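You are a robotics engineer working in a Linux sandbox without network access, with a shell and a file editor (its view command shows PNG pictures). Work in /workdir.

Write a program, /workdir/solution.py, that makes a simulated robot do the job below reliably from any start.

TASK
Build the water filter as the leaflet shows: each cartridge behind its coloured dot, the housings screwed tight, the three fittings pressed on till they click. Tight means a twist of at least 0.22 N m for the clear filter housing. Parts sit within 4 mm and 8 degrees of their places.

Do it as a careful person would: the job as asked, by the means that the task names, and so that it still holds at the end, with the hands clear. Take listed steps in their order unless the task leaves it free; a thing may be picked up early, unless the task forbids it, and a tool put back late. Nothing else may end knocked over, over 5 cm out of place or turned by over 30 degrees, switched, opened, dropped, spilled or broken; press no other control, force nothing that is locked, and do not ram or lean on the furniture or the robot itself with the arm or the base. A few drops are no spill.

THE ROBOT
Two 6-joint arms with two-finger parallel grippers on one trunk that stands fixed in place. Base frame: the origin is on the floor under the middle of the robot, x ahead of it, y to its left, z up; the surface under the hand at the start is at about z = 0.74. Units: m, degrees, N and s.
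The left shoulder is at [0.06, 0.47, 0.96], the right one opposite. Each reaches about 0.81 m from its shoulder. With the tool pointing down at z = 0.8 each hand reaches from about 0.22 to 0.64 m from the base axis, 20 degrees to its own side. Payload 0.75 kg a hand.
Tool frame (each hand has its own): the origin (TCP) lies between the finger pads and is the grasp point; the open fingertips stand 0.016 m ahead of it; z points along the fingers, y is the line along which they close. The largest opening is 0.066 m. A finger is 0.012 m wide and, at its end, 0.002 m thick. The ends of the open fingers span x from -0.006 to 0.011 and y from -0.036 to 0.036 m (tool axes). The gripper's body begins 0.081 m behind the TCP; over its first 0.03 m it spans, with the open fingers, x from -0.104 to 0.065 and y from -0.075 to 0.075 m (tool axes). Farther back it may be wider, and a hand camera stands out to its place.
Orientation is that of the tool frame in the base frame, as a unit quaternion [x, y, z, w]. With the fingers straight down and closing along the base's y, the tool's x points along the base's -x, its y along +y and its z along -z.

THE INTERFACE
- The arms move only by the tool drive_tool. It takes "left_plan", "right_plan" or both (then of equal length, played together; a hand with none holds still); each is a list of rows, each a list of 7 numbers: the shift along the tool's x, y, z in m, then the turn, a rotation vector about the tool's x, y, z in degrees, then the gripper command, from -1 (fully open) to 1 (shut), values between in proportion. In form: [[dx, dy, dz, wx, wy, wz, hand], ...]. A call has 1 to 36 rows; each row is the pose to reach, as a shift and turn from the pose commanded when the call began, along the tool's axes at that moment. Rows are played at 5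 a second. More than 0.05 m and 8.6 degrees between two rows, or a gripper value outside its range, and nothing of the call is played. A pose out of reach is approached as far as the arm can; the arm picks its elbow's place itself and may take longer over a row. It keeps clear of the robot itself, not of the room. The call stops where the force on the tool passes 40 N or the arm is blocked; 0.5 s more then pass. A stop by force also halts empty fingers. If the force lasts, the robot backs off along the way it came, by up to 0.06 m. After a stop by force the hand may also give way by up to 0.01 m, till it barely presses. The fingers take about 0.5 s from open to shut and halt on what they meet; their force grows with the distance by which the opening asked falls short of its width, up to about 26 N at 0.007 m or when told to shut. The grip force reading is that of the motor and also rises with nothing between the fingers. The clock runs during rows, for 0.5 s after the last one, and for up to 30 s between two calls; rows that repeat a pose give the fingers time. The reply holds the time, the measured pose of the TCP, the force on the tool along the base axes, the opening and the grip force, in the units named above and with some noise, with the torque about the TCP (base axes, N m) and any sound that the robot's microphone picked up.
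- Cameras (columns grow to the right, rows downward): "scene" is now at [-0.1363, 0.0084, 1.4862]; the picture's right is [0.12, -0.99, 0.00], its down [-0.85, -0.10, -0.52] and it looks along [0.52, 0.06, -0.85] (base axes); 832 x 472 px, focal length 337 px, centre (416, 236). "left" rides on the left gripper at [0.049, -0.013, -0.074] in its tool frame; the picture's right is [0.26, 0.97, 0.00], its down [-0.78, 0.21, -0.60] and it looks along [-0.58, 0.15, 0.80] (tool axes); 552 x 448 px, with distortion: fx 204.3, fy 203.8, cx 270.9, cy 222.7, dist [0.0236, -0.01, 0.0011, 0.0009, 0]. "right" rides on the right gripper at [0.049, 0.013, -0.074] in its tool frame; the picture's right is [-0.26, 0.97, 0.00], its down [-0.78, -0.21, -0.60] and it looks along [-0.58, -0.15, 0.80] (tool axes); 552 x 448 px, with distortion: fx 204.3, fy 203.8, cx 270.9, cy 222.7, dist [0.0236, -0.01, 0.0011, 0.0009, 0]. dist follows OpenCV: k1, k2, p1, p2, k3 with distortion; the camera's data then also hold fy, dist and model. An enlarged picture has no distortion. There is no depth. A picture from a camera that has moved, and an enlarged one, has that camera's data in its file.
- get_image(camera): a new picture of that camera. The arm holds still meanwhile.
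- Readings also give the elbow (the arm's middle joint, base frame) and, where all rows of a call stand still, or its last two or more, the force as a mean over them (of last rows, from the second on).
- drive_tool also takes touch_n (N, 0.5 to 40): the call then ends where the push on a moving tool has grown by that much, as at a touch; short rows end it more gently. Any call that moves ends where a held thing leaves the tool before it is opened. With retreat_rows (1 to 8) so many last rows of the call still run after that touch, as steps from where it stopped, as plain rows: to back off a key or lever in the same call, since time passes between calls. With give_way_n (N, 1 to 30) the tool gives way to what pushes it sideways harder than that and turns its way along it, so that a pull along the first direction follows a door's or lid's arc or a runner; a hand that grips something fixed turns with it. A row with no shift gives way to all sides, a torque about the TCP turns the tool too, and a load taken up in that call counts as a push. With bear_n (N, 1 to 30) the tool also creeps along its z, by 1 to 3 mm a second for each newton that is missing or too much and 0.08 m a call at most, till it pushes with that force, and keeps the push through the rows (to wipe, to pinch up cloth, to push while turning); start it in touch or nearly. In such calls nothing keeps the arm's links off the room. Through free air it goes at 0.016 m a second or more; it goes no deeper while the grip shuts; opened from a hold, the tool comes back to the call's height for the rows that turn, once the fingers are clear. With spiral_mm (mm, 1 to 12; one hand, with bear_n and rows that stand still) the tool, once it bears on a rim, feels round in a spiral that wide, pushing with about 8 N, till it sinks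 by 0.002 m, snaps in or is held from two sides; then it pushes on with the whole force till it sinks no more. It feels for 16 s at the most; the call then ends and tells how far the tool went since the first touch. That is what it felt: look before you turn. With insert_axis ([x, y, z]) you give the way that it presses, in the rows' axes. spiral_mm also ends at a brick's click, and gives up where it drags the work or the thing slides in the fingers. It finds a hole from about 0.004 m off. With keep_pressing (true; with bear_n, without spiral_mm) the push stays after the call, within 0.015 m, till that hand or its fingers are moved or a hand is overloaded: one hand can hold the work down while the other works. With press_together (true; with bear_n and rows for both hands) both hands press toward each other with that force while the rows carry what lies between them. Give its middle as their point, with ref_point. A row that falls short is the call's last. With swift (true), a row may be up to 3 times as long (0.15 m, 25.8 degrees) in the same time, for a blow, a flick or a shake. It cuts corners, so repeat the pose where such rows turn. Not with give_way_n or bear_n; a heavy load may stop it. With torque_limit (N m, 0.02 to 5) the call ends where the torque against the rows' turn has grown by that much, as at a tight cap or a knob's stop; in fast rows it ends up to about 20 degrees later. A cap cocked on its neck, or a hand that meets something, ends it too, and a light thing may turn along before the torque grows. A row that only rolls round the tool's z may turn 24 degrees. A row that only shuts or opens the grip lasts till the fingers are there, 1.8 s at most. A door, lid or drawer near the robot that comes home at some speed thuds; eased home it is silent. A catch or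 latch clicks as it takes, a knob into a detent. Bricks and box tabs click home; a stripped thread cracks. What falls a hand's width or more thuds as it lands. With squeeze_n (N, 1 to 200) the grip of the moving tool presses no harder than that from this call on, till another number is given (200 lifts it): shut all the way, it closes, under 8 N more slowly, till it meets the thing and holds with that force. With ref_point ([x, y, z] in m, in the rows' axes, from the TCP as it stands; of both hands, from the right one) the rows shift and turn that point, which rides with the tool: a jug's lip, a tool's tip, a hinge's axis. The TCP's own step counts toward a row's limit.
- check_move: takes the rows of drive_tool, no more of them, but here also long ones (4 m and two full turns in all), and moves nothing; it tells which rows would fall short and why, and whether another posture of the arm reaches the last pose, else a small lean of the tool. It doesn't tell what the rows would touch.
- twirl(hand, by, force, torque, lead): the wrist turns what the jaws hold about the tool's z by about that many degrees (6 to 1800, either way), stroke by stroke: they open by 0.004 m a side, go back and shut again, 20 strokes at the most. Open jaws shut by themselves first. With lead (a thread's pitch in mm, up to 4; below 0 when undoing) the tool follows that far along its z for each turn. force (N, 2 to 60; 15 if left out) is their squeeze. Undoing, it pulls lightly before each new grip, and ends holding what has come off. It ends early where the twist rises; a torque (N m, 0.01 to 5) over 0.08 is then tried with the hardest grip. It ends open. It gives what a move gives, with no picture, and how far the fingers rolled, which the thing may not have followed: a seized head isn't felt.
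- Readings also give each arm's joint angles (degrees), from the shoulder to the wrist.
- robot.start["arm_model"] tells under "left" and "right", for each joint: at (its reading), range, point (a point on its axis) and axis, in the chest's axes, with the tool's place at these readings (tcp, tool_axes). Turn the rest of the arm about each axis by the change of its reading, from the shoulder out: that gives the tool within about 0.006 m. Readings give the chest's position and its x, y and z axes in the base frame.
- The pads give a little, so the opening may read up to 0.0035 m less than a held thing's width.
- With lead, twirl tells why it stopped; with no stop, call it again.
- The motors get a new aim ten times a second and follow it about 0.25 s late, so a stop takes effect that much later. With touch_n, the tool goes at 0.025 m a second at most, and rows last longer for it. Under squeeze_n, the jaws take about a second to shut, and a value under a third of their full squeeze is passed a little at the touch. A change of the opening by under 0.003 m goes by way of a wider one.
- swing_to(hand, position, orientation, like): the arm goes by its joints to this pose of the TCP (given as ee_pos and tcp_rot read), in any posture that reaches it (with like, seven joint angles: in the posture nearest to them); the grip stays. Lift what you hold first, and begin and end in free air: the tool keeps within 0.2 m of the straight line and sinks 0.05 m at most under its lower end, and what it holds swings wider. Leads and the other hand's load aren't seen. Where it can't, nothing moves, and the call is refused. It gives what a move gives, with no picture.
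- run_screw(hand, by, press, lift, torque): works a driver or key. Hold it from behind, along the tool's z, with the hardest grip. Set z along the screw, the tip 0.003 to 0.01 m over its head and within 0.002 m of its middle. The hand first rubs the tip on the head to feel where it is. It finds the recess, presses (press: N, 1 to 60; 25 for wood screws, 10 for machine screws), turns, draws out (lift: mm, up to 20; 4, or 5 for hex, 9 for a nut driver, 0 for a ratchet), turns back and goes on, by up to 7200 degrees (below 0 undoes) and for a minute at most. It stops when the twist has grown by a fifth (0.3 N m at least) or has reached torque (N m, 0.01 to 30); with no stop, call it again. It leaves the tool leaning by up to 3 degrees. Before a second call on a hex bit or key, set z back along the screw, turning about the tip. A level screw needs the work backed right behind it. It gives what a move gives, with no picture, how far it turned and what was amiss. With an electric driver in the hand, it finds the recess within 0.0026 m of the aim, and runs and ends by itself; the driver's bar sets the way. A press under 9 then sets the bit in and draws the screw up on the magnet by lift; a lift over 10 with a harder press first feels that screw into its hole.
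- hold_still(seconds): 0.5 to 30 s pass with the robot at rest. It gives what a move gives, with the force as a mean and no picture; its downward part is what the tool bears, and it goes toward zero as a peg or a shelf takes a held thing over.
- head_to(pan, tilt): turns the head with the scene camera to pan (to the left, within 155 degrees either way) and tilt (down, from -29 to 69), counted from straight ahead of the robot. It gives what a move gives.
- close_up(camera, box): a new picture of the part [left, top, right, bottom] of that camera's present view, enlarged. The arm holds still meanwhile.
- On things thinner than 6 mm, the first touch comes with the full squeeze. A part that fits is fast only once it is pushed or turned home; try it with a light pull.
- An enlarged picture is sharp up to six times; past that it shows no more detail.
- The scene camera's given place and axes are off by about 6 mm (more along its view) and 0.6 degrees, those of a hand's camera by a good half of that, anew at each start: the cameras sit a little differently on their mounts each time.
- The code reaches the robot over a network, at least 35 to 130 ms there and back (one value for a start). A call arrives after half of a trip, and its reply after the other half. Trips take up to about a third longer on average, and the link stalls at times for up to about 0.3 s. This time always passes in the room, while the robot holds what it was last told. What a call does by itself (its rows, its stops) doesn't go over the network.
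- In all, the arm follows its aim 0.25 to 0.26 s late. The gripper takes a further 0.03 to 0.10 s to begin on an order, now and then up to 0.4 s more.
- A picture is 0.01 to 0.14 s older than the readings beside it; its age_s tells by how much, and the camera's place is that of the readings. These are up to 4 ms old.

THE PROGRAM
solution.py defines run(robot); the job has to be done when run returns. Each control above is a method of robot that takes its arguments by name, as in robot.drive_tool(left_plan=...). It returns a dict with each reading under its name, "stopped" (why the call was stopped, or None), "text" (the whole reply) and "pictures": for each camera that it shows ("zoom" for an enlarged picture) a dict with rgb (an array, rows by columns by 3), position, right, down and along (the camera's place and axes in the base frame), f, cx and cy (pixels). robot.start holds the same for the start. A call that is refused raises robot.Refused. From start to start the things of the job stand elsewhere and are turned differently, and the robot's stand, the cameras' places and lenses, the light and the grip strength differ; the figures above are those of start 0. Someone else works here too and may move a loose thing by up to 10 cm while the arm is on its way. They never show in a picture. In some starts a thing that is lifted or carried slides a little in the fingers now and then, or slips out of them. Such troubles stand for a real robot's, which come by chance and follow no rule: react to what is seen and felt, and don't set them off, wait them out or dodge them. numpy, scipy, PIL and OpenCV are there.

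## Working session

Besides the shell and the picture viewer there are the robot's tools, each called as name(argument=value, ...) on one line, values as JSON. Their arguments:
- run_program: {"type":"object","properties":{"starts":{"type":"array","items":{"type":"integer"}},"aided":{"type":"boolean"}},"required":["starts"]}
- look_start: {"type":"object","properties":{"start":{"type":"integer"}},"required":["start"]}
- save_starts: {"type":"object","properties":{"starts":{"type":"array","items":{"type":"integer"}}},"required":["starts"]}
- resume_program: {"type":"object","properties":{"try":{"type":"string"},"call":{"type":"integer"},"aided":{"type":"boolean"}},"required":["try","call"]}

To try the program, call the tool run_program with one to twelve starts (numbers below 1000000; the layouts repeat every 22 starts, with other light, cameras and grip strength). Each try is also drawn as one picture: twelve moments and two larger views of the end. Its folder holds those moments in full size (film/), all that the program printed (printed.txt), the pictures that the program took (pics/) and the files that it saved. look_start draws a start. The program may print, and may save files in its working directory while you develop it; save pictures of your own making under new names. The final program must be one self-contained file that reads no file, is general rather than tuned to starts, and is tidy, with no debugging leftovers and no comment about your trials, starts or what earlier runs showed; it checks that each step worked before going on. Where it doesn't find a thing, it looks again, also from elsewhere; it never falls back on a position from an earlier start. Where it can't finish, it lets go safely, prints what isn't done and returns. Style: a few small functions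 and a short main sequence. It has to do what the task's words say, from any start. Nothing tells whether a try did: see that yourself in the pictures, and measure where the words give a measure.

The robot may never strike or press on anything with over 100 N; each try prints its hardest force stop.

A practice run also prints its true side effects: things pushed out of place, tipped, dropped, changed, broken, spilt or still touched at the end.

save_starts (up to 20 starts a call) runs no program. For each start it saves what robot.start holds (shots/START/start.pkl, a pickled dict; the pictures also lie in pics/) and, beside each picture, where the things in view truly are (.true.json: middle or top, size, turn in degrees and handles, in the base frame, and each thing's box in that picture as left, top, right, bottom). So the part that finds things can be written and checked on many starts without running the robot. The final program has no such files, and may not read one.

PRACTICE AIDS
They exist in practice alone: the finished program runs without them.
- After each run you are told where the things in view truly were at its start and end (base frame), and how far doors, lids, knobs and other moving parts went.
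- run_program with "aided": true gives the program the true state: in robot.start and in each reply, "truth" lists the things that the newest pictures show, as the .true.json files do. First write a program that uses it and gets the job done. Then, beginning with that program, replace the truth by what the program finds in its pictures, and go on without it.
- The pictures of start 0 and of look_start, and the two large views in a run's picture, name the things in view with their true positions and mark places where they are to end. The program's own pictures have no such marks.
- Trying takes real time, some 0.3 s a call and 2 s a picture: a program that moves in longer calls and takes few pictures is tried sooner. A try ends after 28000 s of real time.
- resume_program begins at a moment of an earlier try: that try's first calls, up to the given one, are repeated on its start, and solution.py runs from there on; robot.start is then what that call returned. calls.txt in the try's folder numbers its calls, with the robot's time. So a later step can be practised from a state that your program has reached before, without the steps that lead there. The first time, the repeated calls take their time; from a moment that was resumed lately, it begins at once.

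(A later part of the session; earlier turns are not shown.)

```bash
cd /workdir; wc -l src/*.py; ls runs | tail -12
```

```text
   26 src/00_head.py
   85 src/10_geometry.py
   82 src/20_edges.py
  119 src/25_shapes.py
  141 src/30_picture.py
   72 src/35_detect.py
  116 src/40_belief.py
  154 src/50_arm.py
  103 src/60_plan.py
  136 src/70_bench.py
  121 src/75_survey.py
  315 src/80_handle.py
   93 src/90_run.py
 1563 total
028_start51
028_start55
028_start56
028_start62
029_start66
029_start67
029_start68
029_start70
029_start73
029_start75
029_start77
029_start84
```

```bash
cd /workdir; cat src/00_head.py src/10_geometry.py src/50_arm.py
```

```text
"""Builds the water filter of the leaflet: rings, cartridges, end pieces, housings, fittings."""
from collections import namedtuple
from functools import partial
from itertools import permutations, product
from operator import attrgetter

import cv2
import numpy as np
from numpy import radians
from numpy.linalg import cholesky, inv, norm
from scipy.linalg import block_diag
from scipy.ndimage import gaussian_filter1d
from scipy.spatial.transform import Rotation

TABLE = 0.74
UP = np.array([0.0, 0.0, 1.0])
CIRCLE = np.array([(np.cos(angle), np.sin(angle), 0) for angle in np.arange(12) * np.pi / 6])
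Fit = namedtuple("Fit", "pose unknowns covariance quality count")
Sighting = namedtuple("Sighting", "sureness pose shape credence")
Colour = namedtuple("Colour", "red blue hue_spread light light_spread")
CLEAR, SURE, SEEN = 0.35, 0.26, 0.18
TOE = 25.0
FACETS = 0.00012
FAINT = 12.0
EDGE_NOISE = 1.5

# ---------------------------------------------------------------- geometry

def frame(position=(0, 0, 0), rotvec=(0, 0, 0)):
    T = np.eye(4)
    T[:3, :3] = cv2.Rodrigues(np.array(rotvec, float))[0]
    T[:3, 3] = position
    return T


def twisted(T, twist):
    """T after a shift and a turn, both given in its own axes."""
    return T @ frame(twist[:3], twist[3:])


def difference(A, B):
    """The twist that takes B to A."""
    D = inv(B) @ A
    return np.r_[D[:3, 3], Rotation.from_matrix(D[:3, :3]).as_rotvec()]


def apply(T, points):
    return np.asarray(points, float) @ T[:3, :3].T + T[:3, 3]


def raised(T, height):
    return frame(UP * height) @ T


def yaw_of(T):
    """The turn about the upright axis, for a thing that stands and for a tool alike."""
    return np.arctan2(-T[0, 1], T[1, 1])


def tool_pose(position, azimuth, tilt):
    """A tool that points toward the azimuth, tilted that far from straight down."""
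    return frame(position, UP * azimuth) @ frame(rotvec=(0, np.pi - tilt, 0))


def line(A, B, step):
    """Poses from A to B, at most step apart (a radian counts as 0.3 m)."""
    twist = difference(B, A)
    count = int(max(norm(twist[:3]), norm(twist[3:]) * 0.3) / step) + 1
    return [twisted(A, twist * k / count) for k in range(1, count + 1)]


def wrapped(angle):
    return (angle + np.pi) % (2 * np.pi) - np.pi


def unit(v):
    return v / (norm(v, axis=-1, keepdims=True) + 1e-12)


def deviations(mm, degrees):
    """Standard deviations of a twist; each of the two may be one number or three."""
    return np.r_[np.ones(3) * mm / 1000, np.ones(3) * radians(degrees)]


def peaks(spots, merit, spacing, count, least):
    """The spots of highest merit that lie some way apart."""
    best = []
    while len(best) < count and merit.max(initial=least) > least:
        best.append(spots[merit.argmax()])
        merit = np.where(norm(spots - best[-1], axis=1) < spacing, least, merit)
    return best


def placed(cylinders, T):
    """Upright cylinders (x, y, radius, bottom, top) that are given in the frame T."""
    middles = apply(T, np.c_[cylinders[:, :2], cylinders[:, 3:].mean(1)])
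    return np.c_[middles[:, :2], cylinders[:, 2], middles[:, 2:] + np.diff(cylinders[:, 3:]) * (-0.5, 0.5)]


def hidden_by(points, eye, cylinders):
    """Which points lie behind upright cylinders, seen from eye."""
    hidden = np.zeros(len(points), bool)
    ray = eye - points
    for x, y, radius, bottom, top in cylinders:
        q = points[:, :2] - (x, y)
        a, b = (ray[:, :2] ** 2).sum(1) + 1e-12, (q * ray[:, :2]).sum(1)
        root = np.sqrt(np.maximum(b * b - a * ((q ** 2).sum(1) - radius ** 2), 0))
        span = np.sort((np.array([[bottom], [top]]) - points[:, 2]) / (ray[:, 2] + 1e-12), axis=0)
        hidden |= np.maximum(np.maximum((-b - root) / a, span[0]), 1e-3) < np.minimum((root - b) / a, span[1])
    return hidden

# ---------------------------------------------------------------- arms

UPPER_ARM, FOREARM, HAND = 0.3059, 0.3, 0.2
ELBOW_CRANK = radians([0, -11.31, 11.31, 0, 0, 0])
JOINTS = [0, 1, 3, 4, 5, 6]
OPEN = 0.066
STICKING = 0.016
MOST_LEAD = np.array([[0.025], [0.1]])
FLEX = deviations(1.3, 0.4)


class Setback(Exception):
    """A step did not work; it may after a new look."""


class Arm:
    """An arm whose readings are off by joint offsets and flex, and whose joints stick."""

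    def __init__(self, robot, belief, side):
        self.robot, self.belief, self.side = robot, belief, side
        model = robot.start["arm_model"][side]
        self.shoulder = np.add(model["point"][1], robot.start["chest position"])
        self.mirror = np.where([1, 0, 0, 1, 0, 1], -np.sign(self.shoulder[1]), 1)
        self.limits = np.sort((radians(model["range"])[JOINTS].T - ELBOW_CRANK) * self.mirror, axis=0)
        self.limits += radians([[3, 3, 30, 4, 4, 4], [-3, -2, -8, -4, -4, -4]])
        self.offsets = belief.add(np.r_[radians([1.5, 1.5, 1.5, 2, 2, 3.5]), 0.002, 0.002, 0.002])
        self.flex = belief.add(FLEX)
        self.reading, self.opening, self.lead = None, OPEN, np.zeros((2, 3))
        self.read(robot.start)
        self.command = self.reading
        self.camera = Camera(robot, belief, side, deviations(np.array([3.5, 3.5, 6]), 0.4), self)

    def forward(self, angles):
        azimuth, lean, elbow, *wrist = angles
        T = frame(self.shoulder, UP * azimuth) @ frame(rotvec=(0, lean, 0)) @ frame(UP * UPPER_ARM, (0, elbow, 0))
        return T @ frame(UP * FOREARM, UP * wrist[0]) @ frame(rotvec=(0, wrist[1], 0)) @ frame(UP * HAND, UP * wrist[2])

    def inverse(self, poses, roll=0.0):
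        """Joint angles for the poses, stretched out where too far, with the forearm's roll near roll."""
        poses = np.array(poses)
        wrist = poses[:, :3, 3] - HAND * poses[:, :3, 2] - self.shoulder
        span = norm(wrist, axis=1)
        azimuth = np.arctan2(wrist[:, 1], wrist[:, 0])
        elbow = np.arccos(((span ** 2 - UPPER_ARM ** 2 - FOREARM ** 2) / (2 * UPPER_ARM * FOREARM)).clip(-1, 0.98))
        lean = np.arccos(wrist[:, 2] / span) - np.arctan2(FOREARM * np.sin(elbow), UPPER_ARM + FOREARM * np.cos(elbow))
        R = Rotation.from_euler("ZY", np.c_[azimuth, lean + elbow]).inv().as_matrix() @ poses[:, :3, :3]
        flip = np.where(R[:, 0, 2] * np.cos(roll) + R[:, 1, 2] * np.sin(roll) < 0, -1, 1)
        return np.c_[azimuth, lean, elbow, np.arctan2(flip * R[:, 1, 2], flip * R[:, 0, 2]),
                     flip * np.arccos(R[:, 2, 2].clip(-1, 1)), np.arctan2(flip * R[:, 2, 1], -flip * R[:, 2, 0])]

    def pose(self, x=None):
        """Where the tool truly is."""
        x = self.belief.mean if x is None else x
        return frame(x[self.offsets][6:]) @ twisted(self.forward(self.angles + x[self.offsets][:6]), x[self.flex])

    def angles_for(self, poses, roll=0.0):
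        """What the joints read when the tool is truly at these poses."""
        x = self.belief.mean
        return self.inverse(frame(-x[self.offsets][6:]) @ np.array(poses) @ inv(twisted(np.eye(4), x[self.flex])),
                            roll) - x[self.offsets][:6]

    def within_reach(self, pose):
        """The pose, drawn toward the shoulder where it would stretch the arm."""
        wrist = apply(pose, (0, 0, -HAND)) - self.shoulder
        return frame(wrist * (1, 1, 0) * min(np.sqrt(0.57 ** 2 - wrist[2] ** 2) / norm(wrist[:2]) - 1, 0)) @ pose

    def read(self, reply):
        before, self.reply = self.reading, reply
        self.reading = frame(reply[self.side + "_ee_pos"], Rotation.from_quat(reply[self.side + "_tcp_rot"]).as_rotvec())
        self.angles = self.inverse([self.reading], radians(reply[self.side + "_joint angles"][4]) * self.mirror[3])[0]
        self.width, self.force = reply[self.side + "_gripper_width"], np.array(reply[self.side + "_force"])
        if before is not None:
            keep = np.exp(-norm(difference(self.reading, before) * [4, 4, 4, 1, 1, 1]))
            self.belief.loosen(self.flex, np.diag(FLEX ** 2) * (1 - keep ** 2), keep)

    def order(self, control, **arguments):
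        try:
            self.read(getattr(self.robot, control)(**arguments))
        except self.robot.Refused as refusal:
            raise Setback(str(refusal))
        if "left the tool" in self.reply["text"]:
            self.command = self.reading
            raise Setback("the part has slipped out of the fingers")

    def drive(self, commands, **options):
        """Play commanded poses; tells why it stopped, if it did."""
        for first in range(0, len(commands), 36):
            twists = [difference(pose, self.command) for pose in commands[first:first + 36]]
            rows = [[*t[:3].tolist(), *np.degrees(t[3:]).tolist(), 1 - 2 * self.opening / OPEN] for t in twists]
            self.order("drive_tool", **{self.side + "_plan": rows}, **options)
            if self.reply["stopped"] or "bear_n" in options:
                self.command = self.reading
                return self.reply["stopped"]
            if "out of reach" in self.reply["text"]:
                self.command = self.aim(self.angles)
                return None
            self.command = twisted(self.command, twists[-1])

    def aim(self, angles):
        """The command that brings the joints to these readings from above."""
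        reading = self.forward(angles)
        return twisted(reading, (self.lead @ reading[:3, :3]).ravel())

    def lag(self):
        """The shift and turn by which the tool trails its command, in the room's axes."""
        return difference(self.command, self.reading).reshape(2, 3) @ self.reading[:3, :3].T

    def follow(self, poses, step=0.025, **options):
        stops, angles = [self.command], self.angles
        for pose in poses:
            angles = self.angles_for([pose], angles[3])[0]
            stops.append(self.aim(angles))
        return self.drive([T for a, b in zip(stops, stops[1:]) for T in line(a, b, step)], **options)

    def lift(self, height, step, back=UP):
        self.follow([frame(back * (height + STICKING)) @ self.pose()], step)

    def lower(self, pose, point=PINCH, tolerance=0.015, back=UP):
        """Come down on a pose, where the joints' friction acts alike each time, till the point is over its place."""
        for attempt in range(12):
            rise = max(STICKING + 0.008 - (self.pose() - pose)[:3, 3] @ back * 2.5, 0)
            if self.follow([frame(back * rise) @ pose, pose] if rise > 0.003 else [pose], 0.012):
                raise Setback("the hand met something on its way down")
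            self.lead = (self.lead + (self.lag() - self.lead) / (attempt + 1.2)).clip(-MOST_LEAD, MOST_LEAD)
            off = apply(self.pose(), point) - apply(pose, point)
            miss = norm(off - 0.7 * back * (off @ back))
            if miss < tolerance * (1 + 0.05 * attempt):
                return
        if miss > tolerance + 0.004:
            raise Setback("the hand does not get where it should")

    def bear(self, force, rows=6, **options):
        """Creep straight down till the tool pushes with that force; tells whether something clicked."""
        self.drive([self.command] * rows, bear_n=force, insert_axis=(-UP @ self.pose()[:3, :3]).tolist(), **options)
        return "snap" in self.reply["text"] or "click" in self.reply["text"]

    def swing(self, angles):
        """Go to these joint angles, in rows if the arm finds no way of its own."""
        pose = self.forward(angles)
        like = np.insert(np.degrees(angles * self.mirror + ELBOW_CRANK), 2, 0)
        try:
            self.order("swing_to", hand=self.side, position=pose[:3, 3].tolist(), like=like.tolist(),
                       orientation=Rotation.from_matrix(pose[:3, :3]).as_quat().tolist())
            self.command = self.reading if self.reply["stopped"] else pose
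        except Setback:
            stops = [self.command] + [self.forward(between) for between in np.linspace(self.angles, angles, 13)[1:]]
            self.drive([T for a, b in zip(stops, stops[1:]) for T in line(a, b, 0.03)])
        if self.reply["stopped"]:
            raise Setback(self.reply["stopped"])

    def grip(self, opening, **options):
        self.opening = float(np.clip(opening, 0, OPEN))
        self.drive([self.command], **options)
```

```bash
cd /workdir; cat src/60_plan.py src/70_bench.py
```

```text
# ---------------------------------------------------------------- planning

CRUISE = TABLE + 0.2
FINGER_ROOM = 0.022
TRUNK_FRONT = 0.585
OTHER_KIT = -0.37
TILTS, AZIMUTHS = radians(np.arange(0, 61, 5)), radians(np.arange(0, 360, 10))
Grasp = namedtuple("Grasp", "arm tilt azimuth turn")
Move = namedtuple("Move", "cost grasp part seat")
Seat = namedtuple("Seat", "shape host at yaw entry clearance", defaults=[0, 0])


def hand_points(opening):
    """Points on the hand's surface, but for the very fingertips."""
    finger = np.array([(x, y, z) for z in np.arange(-0.07, 0.01, 0.013) for y in (0.003, min(0.04, 0.01 - 0.55 * z))
                       for x in (0.011 - 0.22 * z, 0.002, -0.007 + 0.37 * z)]) + (0, opening / 2, 0)
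    boxes = [np.array(np.meshgrid(*[np.linspace(a, b, int((b - a) / 0.024) + 2) for a, b in box.reshape(3, 2)])).reshape(3, -1).T
             for box in HAND_BOXES]
    return np.vstack([finger, finger * (1, -1, 1), *boxes])


def gap_to_cylinders(points, cylinders):
    x, y, z = np.moveaxis(points, -1, 0).astype(np.float32, order="C")
    gap = np.ones_like(x)
    for u, v, radius, bottom, top in np.float32(cylinders):
        gap = np.minimum(gap, np.maximum(np.sqrt((x - u) ** 2 + (y - v) ** 2) - radius, np.maximum(z - top, bottom - z)))
    return gap


def gap_to_fixtures(points, bench, base):
    """The gap to the table, the slab, the two leaflets and the other kit."""
    x, y, z = np.moveaxis(apply(inv(bench), points), -1, 0)
    leaflets = np.max([0.08 + 0.3 * z - x, z - 0.3, np.minimum(abs(y) - 0.2, y + 0.41)], axis=0)
    slab = (abs(apply(inv(base), points)) - SLAB).max(-1)
    return np.min([leaflets, np.maximum(y - OTHER_KIT, z - 0.015), slab + 0.008, z + 0.008], axis=0)


def crowding(gap):
    return np.where(gap < 0.004, np.inf, (np.maximum(0.025 - gap, 0) / 0.01) ** 2)


def grasp_poses(foot, shape, azimuths=AZIMUTHS, tilts=TILTS):
    """The tool's poses, by tilt and azimuth, that pinch a part whose foot is there."""
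    poses = []
    for tilt in tilts:
        tip = max((FINGER[:2] - PINCH) @ (np.sin(tilt), 0, np.cos(tilt)))
        point = foot + UP * max(shape.grip_height, tip - 0.001)
        poses.append([tool_pose(point, azimuth, tilt) @ frame(-PINCH) for azimuth in azimuths])
    return np.array(poses)


def carried(poses, points):
    return points @ poses[..., :3, :3].swapaxes(-1, -2) + poses[..., None, :3, 3]


def opening_for(shape):
    return min(OPEN, shape.grip_width + FINGER_ROOM)


def strain(arm, poses, lift, cruise):
    """The cost of working between these poses and lift above them, and of getting there; endless where the arm cannot."""
    low = angles = arm.angles_for(poses)
    cost = (radians(35) / low[:, 2]) ** 3 + (low[:, 2] / radians(130)) ** 8
    for height in sorted([0, lift, cruise / 2, cruise]):
        angles = arm.angles_for(raised(poses, height), angles[:, 3])
        margin = np.minimum(angles - arm.limits[0], arm.limits[1] - angles) + np.eye(6)[2] * (height > lift)
        margin, bend = margin.min(1), angles[:, 4] * np.sign(low[:, 4])
        cost += np.where((margin < 0) | (bend < radians(10)), np.inf, np.exp(-margin / 0.12) + np.exp(1 - bend / 0.25)) / 2
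    wrist = raised(poses, cruise)[:, :3] @ (0, 0, -HAND, 1)
    cost += np.where(norm(wrist - arm.shoulder, axis=1) > 0.63, np.inf, 0)
    cost += crowding(poses[:, :3] @ (0, 0, -0.07, 1) @ (1, 0, 0.4) - TRUNK_FRONT)
    return cost + 0.7 * (low[:, 3] ** 2 + (low[:, 5] / 1.5) ** 2) * (1 - 0.7 * (low[:, 4] > 0.9))


def own_costs(shape):
    """The cost of each tilt and azimuth. A nozzle or neck must point out between the fingers, ahead or back,
    unless the fingers lean far enough to reach in under the neck; a fallen part is gripped square across."""
    tilts, angle = TILTS[:, None], abs(wrapped(AZIMUTHS))
    room = np.where((tilts > radians(38)) & (shape is SPOUT), radians(51) + tilts, radians(15.5) + 0.3 * tilts)
    aside = np.minimum(angle / room, (np.pi - angle) / radians(12)) * (not shape.round)
    return tilts / 0.3 + np.where(aside > (1 if shape is shape.upright else 0.1), np.inf, 3 * aside ** 4)


def way_back(tool, shape):
    """The way on which an open hand leaves a part, and comes to it: upward, but along itself from under the spout's neck."""
    return -tool[:3, 2] if shape is SPOUT else UP


def steps_of(angle):
    return int(round(angle / AZIMUTHS[1])) % len(AZIMUTHS)


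def carry_costs(source, own, yaw, target):
    """The cost of a carry between two stations, by arm, tilt, azimuth and the part's turn."""
    count = np.arange(len(AZIMUTHS))
    return (source + np.roll(own, steps_of(yaw), 1))[..., None] + target[:, :, (count[:, None] + count) % len(count)]


def cheapest(costs, arms, turn=None):
    """The least of such costs and its grasp, for any turn or for the one given."""
    costs = costs if turn is None else costs[..., [steps_of(turn)]]
    arm, tilt, azimuth, steps = np.unravel_index(costs.argmin(), costs.shape)
    return costs.min(), Grasp(arms[arm], TILTS[tilt], AZIMUTHS[azimuth], AZIMUTHS[steps] if turn is None else turn)


# ---------------------------------------------------------------- the bench

UPRIGHT = np.array([1, 1, 0, 0, 0, 1])
ANYWHERE, THIS_KIT, WELL_WITHIN = np.array([[(-0.29, 0.27), (-0.46, 0.37)], [(-0.25, 0.19), (-0.35, 0.335)],
                                            [(-0.19, 0.06), (-0.32, 0.26)]])
LOW_ROUTES = [(TABLE + height, 0) for height in (0.07, 0.1, 0.135, 0.17)]
HIGH_ROUTES = [(CRUISE, back) for back in np.arange(0, 0.2, 0.04)]
BASE_SHIFTS = [deviations(0.6, 0.25) * UPRIGHT, deviations(4, 2) * UPRIGHT]


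class Bench:
    """The robot and all that it knows of the things before it."""

    def __init__(self, robot):
        self.robot, self.belief = robot, Belief()
        self.arms = [Arm(robot, self.belief, side) for side in ("left", "right")]
        self.head = Camera(robot, self.belief, "scene", deviations(np.array([5, 5, 9]), 0.6))
        self.base = Thing(self.belief, BASE)
        self.parts = [Thing(self.belief, shape) for shape in [RING, CAP, HOUSING] * 3 + CARTRIDGES + [ELBOW, KNOB, SPOUT]]
        self.origin, self.dots, self.refuted, self.upset = None, np.zeros((3, 3)), [], set()

    def held(self, arm):
        return [part for part in self.parts if part.carrier is arm]

    def known(self):
        return [thing for thing in [self.base] + self.parts if thing.anchor is not None]

    def loose(self):
        return [part for part in self.parts if part.anchor is not None and not part.carrier]

    def missing(self, shape):
        return [part for part in self.parts if part.shape is shape and part.anchor is None]

    def refute(self, part):
        """Forget a part that is not where it seemed to be, and ask more of the next sighting there."""
        self.refuted.append(part.foot())
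        self.upset.add(part.shape.upright)
        part.forget()

    def doubt(self, spot):
        return 1.15 ** sum(norm(spot - other) < 0.03 for other in self.refuted)

    def cylinders(self, without=()):
        return np.vstack([thing.shape.cylinders(thing.pose()) for thing in self.known() if thing not in without] + [np.zeros((0, 5))])

    def blockers(self, thing=None):
        """The cylinders that may hide a thing."""
        rings = [part for part in self.known() if part.shape is RING]
        host = [thing.carrier] if thing and thing.shape is CAP else []
        held = [placed(BEADS, ring.pose()) for ring in rings if ring.carrier in self.arms and ring is not thing]
        return np.vstack([self.cylinders([thing] + host + rings)] + held) + (0, 0, 0.001, 0.001, 0)

    def model(self, picture, thing):
        """The edge model of a thing together with the parts that are seated on it."""
        members = [(thing, np.eye(4))] + [(part, part.local()) for part in self.parts if part.carrier is thing and part.seated]
        models = [(visible_edges(picture, member.shape, self.blockers(member)), T) for member, T in members]
        return lambda eye, pose: np.vstack([moved_edges(partial(model, pose=pose @ T), T, eye) for model, T in models])

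    def gap(self, points, without=()):
        gap = gap_to_cylinders(points, self.cylinders(without))
        return gap if self.origin is None else np.minimum(gap, gap_to_fixtures(points, self.origin, self.base.pose()))

    def spots(self, step, room, area=ANYWHERE, without=()):
        """Places on the table with that much room around them."""
        spots = apply(self.origin, np.mgrid[slice(*area[0], step), slice(*area[1], step), :1].reshape(3, -1).T)
        fixtures = gap_to_fixtures(spots + UP * 0.1, self.origin, raised(self.base.pose(), 0.1)) - 0.008
        return spots[np.minimum(gap_to_cylinders(spots, self.cylinders(without)), fixtures) > room]

    def look(self, camera, thing, picture=None):
        """Fit the thing in a picture and learn from it; tells how well it showed, or 0."""
        picture = picture or camera.picture(apply(thing.pose(), thing.shape.hull))
        picture.pose = camera.pose()
        return self.observe(camera, picture, thing, self.model(picture, thing))

    def observe(self, camera, picture, body, model):
        spread, gain = self.belief.spread(lambda x: picture.pose @ inv(camera.pose(x)) @ body.pose(x), deviations(0.25, 0.12))
        found = fit(picture, model, body.pose(), spread)
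        if found.quality < SEEN:
            return 0
        self.belief.learn(gain, found)
        return found.quality

    def look_for(self, camera, thing, *spreads, picture=None, mover=None):
        """Look at a thing that may have moved by one of these spreads, the least that explains the picture well."""
        margin = np.r_[np.eye(3), -np.eye(3)][:, None] * spreads[-1][:3]
        picture = picture or camera.picture((apply(thing.pose(), thing.shape.hull) + margin).reshape(-1, 3))
        before, outcomes = self.belief.state(), []
        for rank, spread in enumerate(spreads):
            self.belief.restore(before)
            (mover or thing).loosen(spread)
            quality = self.look(camera, thing, picture)
            outcomes.append((quality - 0.04 * rank * bool(quality), rank, self.belief.state()))
            if quality > CLEAR:
                break
        merit, _, state = max(outcomes)
        self.belief.restore(state)
        return merit > 0

    def tool_costs(self, arm, part, poses, lift):
        """The cost of each of these poses of the tool at a part, with room to rise by lift."""
        costs = strain(arm, poses, lift, CRUISE + part.shape.grip_height - apply(poses[0], PINCH)[2])
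        able = np.isfinite(costs)
        costs[able] += crowding(self.gap(carried(poses[able], hand_points(opening_for(part.shape))), [part]).min(1))
        return costs

    def station_costs(self, part, foot, lift):
        """The cost, by arm, tilt and azimuth, of gripping the part with its foot there."""
        grips = grasp_poses(foot, part.shape).reshape(-1, 4, 4)
        stages = [(grips, lift)] + [(grips @ frame((0, 0, -0.1)), 0)] * (part.shape is SPOUT)
        return np.reshape([np.max([self.tool_costs(arm, part, *stage) for stage in stages], 0) for arm in self.arms], (2, len(TILTS), -1))

    def travel(self, arm, pose):
        """Go up, across by the joints, and down to the pose. A part is carried no higher than it needs to be."""
        held = self.held(arm)
        points = np.vstack([hand_points(arm.width), FINGER] + [apply(part.local(), part.shape.hull) for part in held])
        rolls = arm.angles[3], arm.angles_for([pose])[0, 3]
        for height, back in LOW_ROUTES * bool(held) + HIGH_ROUTES:
            ends = [raised(T, max(height - apply(T, points)[:, 2].min(), least)) for T, least in ((arm.pose(), 0), (pose, 0.02))]
            stops = [arm.angles_for([frame((-k, 0, 0.7 * k)) @ ends[end]], rolls[end])[0].clip(*arm.limits)
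                     for end, k in ((0, back), (1, back), (1, 0))]
            path = np.array([arm.forward(angles) for angles in np.linspace(stops[0], stops[1], 20)])
            if self.gap(carried(path, points), held).min() > (0.03 if height < CRUISE else 0.02):
                break
        arm.follow([raised(ends[0], STICKING)])
        for angles in stops if back else stops[2:]:
            arm.swing(angles)
        arm.lead = arm.lag()
        arm.lower(pose)

    def park(self, arms=None):
        for arm in arms or self.arms:
            pose = tool_pose(arm.shoulder + (0.2, 0, 0.1), 0, 0)
            if norm(difference(arm.pose(), pose)) > 0.15:
                self.travel(arm, pose)
```

```bash
cd /workdir; cat src/80_handle.py
```

```text
# ---------------------------------------------------------------- handling parts

TIGHT, PITCH = 0.3, 0.002
ON_THREAD, SCREWED_HOME = 0.0395, 0.034
AWKWARD, NEIGHBOURHOOD = 14, 0.15
RING_STAGES = [(3, radians(2.5)), (3, radians(4)), (10, radians(6))]
SLIDES = [((1, 1, 1), 1.5, 1.5), ((1.5, 1.5, 9), 2, 2), ((8, 8, 10), 12, 12)]
MOST_SLIDE = radians(12)
LEAST_STROKE_TILT, STROKE_RISE = radians(14), 0.108 - HOUSING.grip_height


def seat_pose(seat):
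    return (seat.host.pose() if seat.host else np.eye(4)) @ frame(seat.at, UP * (seat.yaw or 0))


def plan(bench, parts, seat):
    """The next move toward filling the seat: straight there, to a spot to be gripped anew, or a neighbour out of the way."""
    goal, own = seat_pose(seat), own_costs(seat.shape)
    sources = {part: bench.station_costs(part, part.foot(), 0.05) for part in parts}
    target = bench.station_costs(parts[0], goal[:3, 3], seat.clearance + 0.02)

    def last_leg(pose, source):
        turn = None if seat.yaw is None else yaw_of(goal) - yaw_of(pose)
        return cheapest(carry_costs(source, own, yaw_of(pose), target), bench.arms, turn)

    moves = [Move(*last_leg(part.pose(), sources[part]), part, seat) for part in parts]
    part = min(parts, key=lambda part: (sources[part] + TILTS[:, None]).min())
    if min(move.cost for move in moves) > AWKWARD:
        moves += stopovers(bench, part, lambda pose, stop: last_leg(pose, stop)[0] + 4)
    if min(move.cost for move in moves) > 2 * AWKWARD:
        moves = clearings(bench, part, part.foot() if sources[part].min() >= target.min() else goal[:3, 3]) or moves
    return best_move(moves, part)


def plan_righting(bench, part):
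    """The next move toward standing a fallen part up: a quarter turn, a handier lie, or a neighbour out of the way."""
    def next_leg(pose, stop):
        return stop[:, abs(TILTS - np.pi / 4) < 0.1, steps_of(yaw_of(pose))].min() + 8

    moves = quarter_turns(bench, part)
    if min(move.cost for move in moves) > AWKWARD:
        moves += stopovers(bench, part, next_leg)
    if min(move.cost for move in moves) > 2 * AWKWARD:
        moves = clearings(bench, part, part.foot()) or moves
    return best_move(moves, part)


def best_move(moves, part):
    move = min(moves, key=attrgetter("cost"))
    if not np.isfinite(move.cost):
        raise Setback(f"no way is found to carry the {part.shape.name}")
    return move


def quarter_turns(bench, part):
    """The moves that grip a fallen part leaning toward its foot, and put it down leaning the other way."""
    shape, yaw, spots, moves = part.shape, yaw_of(part.pose()), free_spots(bench, part), []
    for arm, tilt, spin in product(bench.arms, radians([35, 45, 55, -35, -45, -55]), shape.yaws(30) if shape.round else [0]):
        aside = spin + np.pi * (tilt < 0)
        tool = grasp_poses(part.foot(), shape, [yaw + aside], [tilt])[0, 0]
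        cost, seat = bench.tool_costs(arm, part, tool[None], 0.05)[0] + ((abs(tilt) - np.pi / 4) / radians(12)) ** 2, None
        if np.isfinite(cost):
            hold = inv(tool) @ part.pose() @ shape.righting(spin)
            after, place = places_to_put(bench, part, shape.righted, arm, hold, spots)[0]
            cost, seat = cost + after, Seat(shape.righted, None, place[:3, 3], yaw_of(place))
        moves.append(Move(cost, Grasp(arm, tilt, AZIMUTHS[steps_of(yaw)] + aside, spin), part, seat))
    return moves


def places_to_put(bench, part, shape, arm, hold, spots):
    """The costs and poses, handiest first, at which a part that is held like this may be put down."""
    places = np.array([frame(spot, UP * yaw) for spot in spots for yaw in AZIMUTHS])
    costs = bench.tool_costs(arm, part, places @ inv(hold), 0.05) + 10 * norm(places[:, :3, 3] - part.foot(), axis=1)
    costs += crowding(bench.gap(carried(raised(places, 0.02), shape.hull), [part]).min(1))
    return [(costs[k], places[k]) for k in np.argsort(costs)]


def stopovers(bench, part, cost_after):
    """The moves that put the part down elsewhere on the table."""
    moves, yaw = [], yaw_of(part.pose())
    source, own = bench.station_costs(part, part.foot(), 0.05), own_costs(part.shape)
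    for spot in free_spots(bench, part) if np.isfinite(source).any() else ():
        stop = bench.station_costs(part, spot, 0.05)
        costs = carry_costs(source, own, yaw, stop)
        for turn in [None] if part.shape.round else AZIMUTHS[::2]:
            cost, grasp = cheapest(costs, bench.arms, turn)
            pose = frame(spot, UP * (yaw + grasp.turn))
            if np.isfinite(cost) and bench.gap(apply(raised(pose, 0.02), part.shape.hull), [part]).min() > 0.015:
                moves.append(Move(cost + cost_after(pose, stop), grasp, part, Seat(part.shape, None, spot, yaw_of(pose))))
    return moves


def clearings(bench, part, place):
    """The moves that take the most hindering neighbour away from a place, and not next to other things."""
    def distance(spot):
        return norm((spot - place)[:2])

    others = [other for other in bench.loose() if other is not part and distance(other.foot()) < NEIGHBOURHOOD]
    for neighbour in sorted(others, key=lambda other: distance(other.foot()) - other.shape.height):
        shunned = [place] * 5 + [thing.foot() for thing in bench.known() if thing is not neighbour]
        moves = stopovers(bench, neighbour, lambda pose, _: 12 * np.exp(-norm((shunned - pose[:3, 3])[:, :2], axis=1) / 0.06).sum())
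        moves = [move for move in moves if distance(move.seat.at) > NEIGHBOURHOOD]
        if moves:
            return moves


def free_spots(bench, part):
    """The roomiest places to put a part down."""
    spots = bench.spots(0.01, part.shape.radius + 0.015, WELL_WITHIN, [part])
    return peaks(spots, bench.gap(spots + UP * 0.005, [part]) + bench.gap(spots + UP * 0.09, [part]), 0.045, 20, 0)


def pick(bench, part, grasp):
    arm, shape = grasp.arm, part.shape
    aside = grasp.azimuth - AZIMUTHS[steps_of(yaw_of(part.pose()))]
    back = way_back(tool_pose(0, grasp.azimuth, grasp.tilt), shape)

    def above(height):
        return grasp_poses(part.foot() + back * height, shape, [yaw_of(part.pose()) + aside], [grasp.tilt])[0, 0]

    top, flat = shape.height - shape.grip_height, shape.height < 0.015
    arm.opening = opening_for(shape)
    bench.travel(arm, above(top + 0.045))
    for height, tolerance in ((min(top + 0.012, 0.03), 0.003), (0.004 * flat, 0.0012)):
        if not bench.look_for(arm.camera, part, shape.leeway((2, 2, 0), 0, 6), shape.leeway((6, 6, 0), 0, 10)):
            bench.refute(part)
            raise Setback(f"the {shape.name} is not where it was")
        arm.lower(above(height), PINCH, tolerance, back)
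    if flat:
        arm.bear(1)
    arm.grip(0)
    nudge = shape.leeway((1, 1, 0.4), 0.7, 3)
    if abs(arm.width + 0.001 - shape.grip_width) > 0.003 or not bench.look_for(arm.camera, part, nudge, 3 * nudge):
        raise Setback(f"the {shape.name} is not in the fingers")
    part.hand_to(arm)
    arm.lift(0.02, 0.01)


def check_hold(bench, part, picture=None):
    """See how the part lies in the fingers now, as it may have slid."""
    arm, slides = part.carrier, [part.shape.leeway(*spread) for spread in SLIDES]
    if arm.width < part.shape.grip_width - 0.006 or not bench.look_for(arm.camera, part, *slides, picture=picture):
        raise Setback(f"the {part.shape.name} has slipped")


def look_at_seat(bench, part, seat, scope):
    """In one picture, see the held part and what lies within the scope's points."""
    camera = part.carrier.camera
    picture = camera.picture(np.vstack([apply(part.pose(), part.shape.hull), scope]))
    check_hold(bench, part, picture)
    if norm(difference(part.local(), part.anchor)[3:]) > MOST_SLIDE:
        raise Setback(f"the {part.shape.name} has turned in the fingers")
    if seat.host is not bench.base:
        bench.look_for(camera, seat.host, seat.host.shape.leeway((0.2, 0.2, 0), 0.3, 0), picture=picture)
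    return bench.look_for(camera, bench.base, *BASE_SHIFTS, picture=picture)


def press_in(bench, part, seat, place):
    """Press the held part in, as gently as it needs; tells whether it went home."""
    arm = part.carrier

    def home(margin):
        return (part.pose() - seat.host.pose() @ place)[2, 3] < margin

    if seat.shape.name in STUBS:
        return arm.bear(12, spiral_mm=4) or home(0.004) and arm.bear(24)
    if seat.shape is RING:
        for rows, most_lean in RING_STAGES:
            arm.bear(2, rows)
            look_at_seat(bench, part, seat, apply(seat.host.pose() @ place, RING.hull))
            if norm(part.pose()[:2, 2]) > most_lean:
                return False
        return home(0.008)
    arm.bear(3, 16)
    if not home(seat.entry / 2):
        arm.bear(6, spiral_mm=4)
    return home(max(seat.entry / 2, 0.003))


def insert(bench, part, seat, place):
    """Bring the held part over its place and press it in. Where it catches, try again toward the side that was held up."""
    arm, aside = part.carrier, np.zeros(3)

    def above(height):
        return frame(UP * height + aside) @ seat.host.pose() @ place @ inv(part.local())

    start, tall = above(seat.clearance + 0.022), seat.clearance > 0.1
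    bench.travel(arm, frame(start[:3, 2] * (-0.12, -0.12, 0) * tall) @ start)
    if not look_at_seat(bench, part, seat, apply(bench.base.pose(), BASE.hull)):
        raise Setback("the filter base is not where it was")
    if tall:
        arm.lower(above(seat.clearance + 0.022))
        arm.lower(above(seat.clearance + 0.006), part.local()[:3, 3], 0.002)
        arm.lower(above(seat.clearance - 0.03))
    for attempt in range(8 if seat.shape is RING else 4):
        arm.lower(above(seat.entry + 0.009), part.local()[:3, 3])
        look_at_seat(bench, part, seat, apply(seat.host.pose() @ place, part.shape.hull))
        arm.lower(above(seat.entry + 0.0035), part.local()[:3, 3], 0.0006 if seat.shape is RING else 0.001)
        if press_in(bench, part, seat, place):
            return
        lean = part.pose()[:3, 2] * (1, 1, 0)
        aside = aside / 2 + 0.0009 * unit(-lean if norm(lean) > radians(2) else np.array([np.cos(2.4 * attempt), np.sin(2.4 * attempt), 0]))
        arm.lift(seat.entry, 0.008)
    raise Setback(f"the {part.shape.name} does not go home")


def let_go(arm, part, carrier):
    arm.grip(arm.width + FINGER_ROOM)
    part.hand_to(carrier)
    arm.lift(part.shape.height - part.shape.grip_height + 0.02, 0.008, way_back(arm.pose(), part.shape))


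def set_down(bench, part, pose):
    arm = part.carrier
    bench.travel(arm, raised(pose, 0.03) @ inv(part.local()))
    check_hold(bench, part)
    arm.lower(raised(pose, 0.005) @ inv(part.local()), part.local()[:3, 3], 0.003)
    arm.bear(2)
    foot, yaw = part.pose()[:3, 3], yaw_of(part.pose())
    let_go(arm, part, None)
    part.put(frame((*foot[:2], TABLE), UP * yaw), part.shape.leeway((3, 3, 0), 0, 4))


def check_seat(bench, camera, part, place):
    """See whether a part sits on its place, and take it as seated if so."""
    play = part.shape.leeway((0.7, 0.7, 1), 1, 6)
    if not bench.look_for(camera, part, play, 4 * play):
        return part.forget()
    miss = difference(part.local(), place)
    if norm(miss[:3]) < 0.004 and norm(miss[3:]) < radians(6):
        part.put(place, part.shape.leeway((0.4, 0.4, 0.4), 0.4, 0), part.carrier)
        part.seated = True


def mount(bench, part, grasp, seat):
    """Put the held part on its seat, let go, and see that it sits there."""
    arm, yaw = grasp.arm, yaw_of(part.pose()) + grasp.turn - yaw_of(seat.host.pose()) if seat.yaw is None else seat.yaw
    place = frame(seat.at, UP * yaw)
    insert(bench, part, seat, place)
    let_go(arm, part, seat.host)
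    part.put(place, np.zeros(6), seat.host)
    bench.look_for(arm.camera, bench.base, 2 * BASE_SHIFTS[0], BASE_SHIFTS[1])
    check_seat(bench, arm.camera, part, place)
    if not part.seated:
        raise Setback(f"the {part.shape.name} does not sit right")


def left_on(bench, seat):
    """The part, if any, that has been left on the seat, well or badly."""
    place = frame(seat.at, UP * (seat.yaw or 0))

    def there():
        return [part for part in bench.parts if part.shape is seat.shape and part.carrier is seat.host
                and norm(part.local()[:3, 3] - seat.at) < 0.03]

    for part in [] if there() else bench.missing(seat.shape)[:1]:
        part.put(place, part.shape.leeway((1, 1, 3), 4, 12), seat.host)
        picture = bench.head.picture(apply(part.pose(), part.shape.hull))
        if not bench.look(bench.head, part, picture) or judge(picture, part.shape, part.pose(), bench.blockers(part)).sureness < SURE:
            part.forget()
        elif seat.shape.name not in STUBS:
            check_seat(bench, bench.head, part, place)
    return there()


def plan_strokes(bench, housing, least_tilt):
    """The arm, the tilt and the azimuths, clockwise from above, of the best strokes round a housing."""
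    costs, options = bench.station_costs(housing, housing.foot() + UP * STROKE_RISE, 0.02) + TILTS[:, None] / 0.3, []
    costs[:, TILTS < least_tilt] = np.inf
    for count in range(3, 11):
        window = np.array([np.roll(costs, k, 2) for k in range(count + 1)])
        cost, grasp = cheapest((window.mean(0) + 40 / count)[..., None], bench.arms)
        options.append((cost, grasp.arm, grasp.tilt, grasp.azimuth - AZIMUTHS[:count + 1]))
    cost, *best = min(options, key=lambda option: option[0])
    if not np.isfinite(cost):
        raise Setback("there is no room to turn the housing")
    return best


def stroke(arm, axis, angle):
    """Grip, turn clockwise about the upright axis till the twist is tight, and open; tells the turn and the stop."""
    arm.grip(0)
    start = arm.pose()
    turns = np.linspace(0, -angle, int(angle / radians(5)) + 1)[1:]
    stopped = arm.follow([frame(axis, UP * turn) @ frame(-axis) @ start for turn in turns], 0.04, torque_limit=TIGHT)
    turned = wrapped(yaw_of(start) - yaw_of(arm.pose()))
    arm.grip(OPEN)
    return turned, stopped


def screw(bench, housing, attempt):
    arm, tilt, azimuths = plan_strokes(bench, housing, LEAST_STROKE_TILT + radians(10) * (attempt % 3))

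    def grips(height):
        return raised(grasp_poses(housing.foot(), HOUSING, azimuths, [tilt])[0], STROKE_RISE + height)

    arm.opening = OPEN
    bench.park()
    bench.travel(arm, grips(0.04)[0])
    stalls = 0
    for _ in range(60):
        if not bench.look_for(arm.camera, housing, 1.5 * BASE_SHIFTS[0], BASE_SHIFTS[1], mover=bench.base):
            raise Setback("the housing is not where it was")
        arm.lower(grips(0)[0], PINCH, 0.002)
        turned, stopped = stroke(arm, housing.foot(), azimuths[0] - azimuths[-1])
        housing.anchor[2, 3] = max(housing.anchor[2, 3] - PITCH * turned / (2 * np.pi), SCREWED_HOME)
        arm.follow(grips(0.022)[max(steps_of(turned + 0.2) - 1, 0)::-1], 0.04)
        stalls = stalls + 1 if stopped and turned < radians(15) else 0
        if stalls == 2:
            bench.look_for(arm.camera, housing, HOUSING.leeway((0, 0, 2), 0, 0))
            if housing.local()[2, 3] < SCREWED_HOME + 0.0025:
                return housing
    raise Setback("the housing does not come tight")
```

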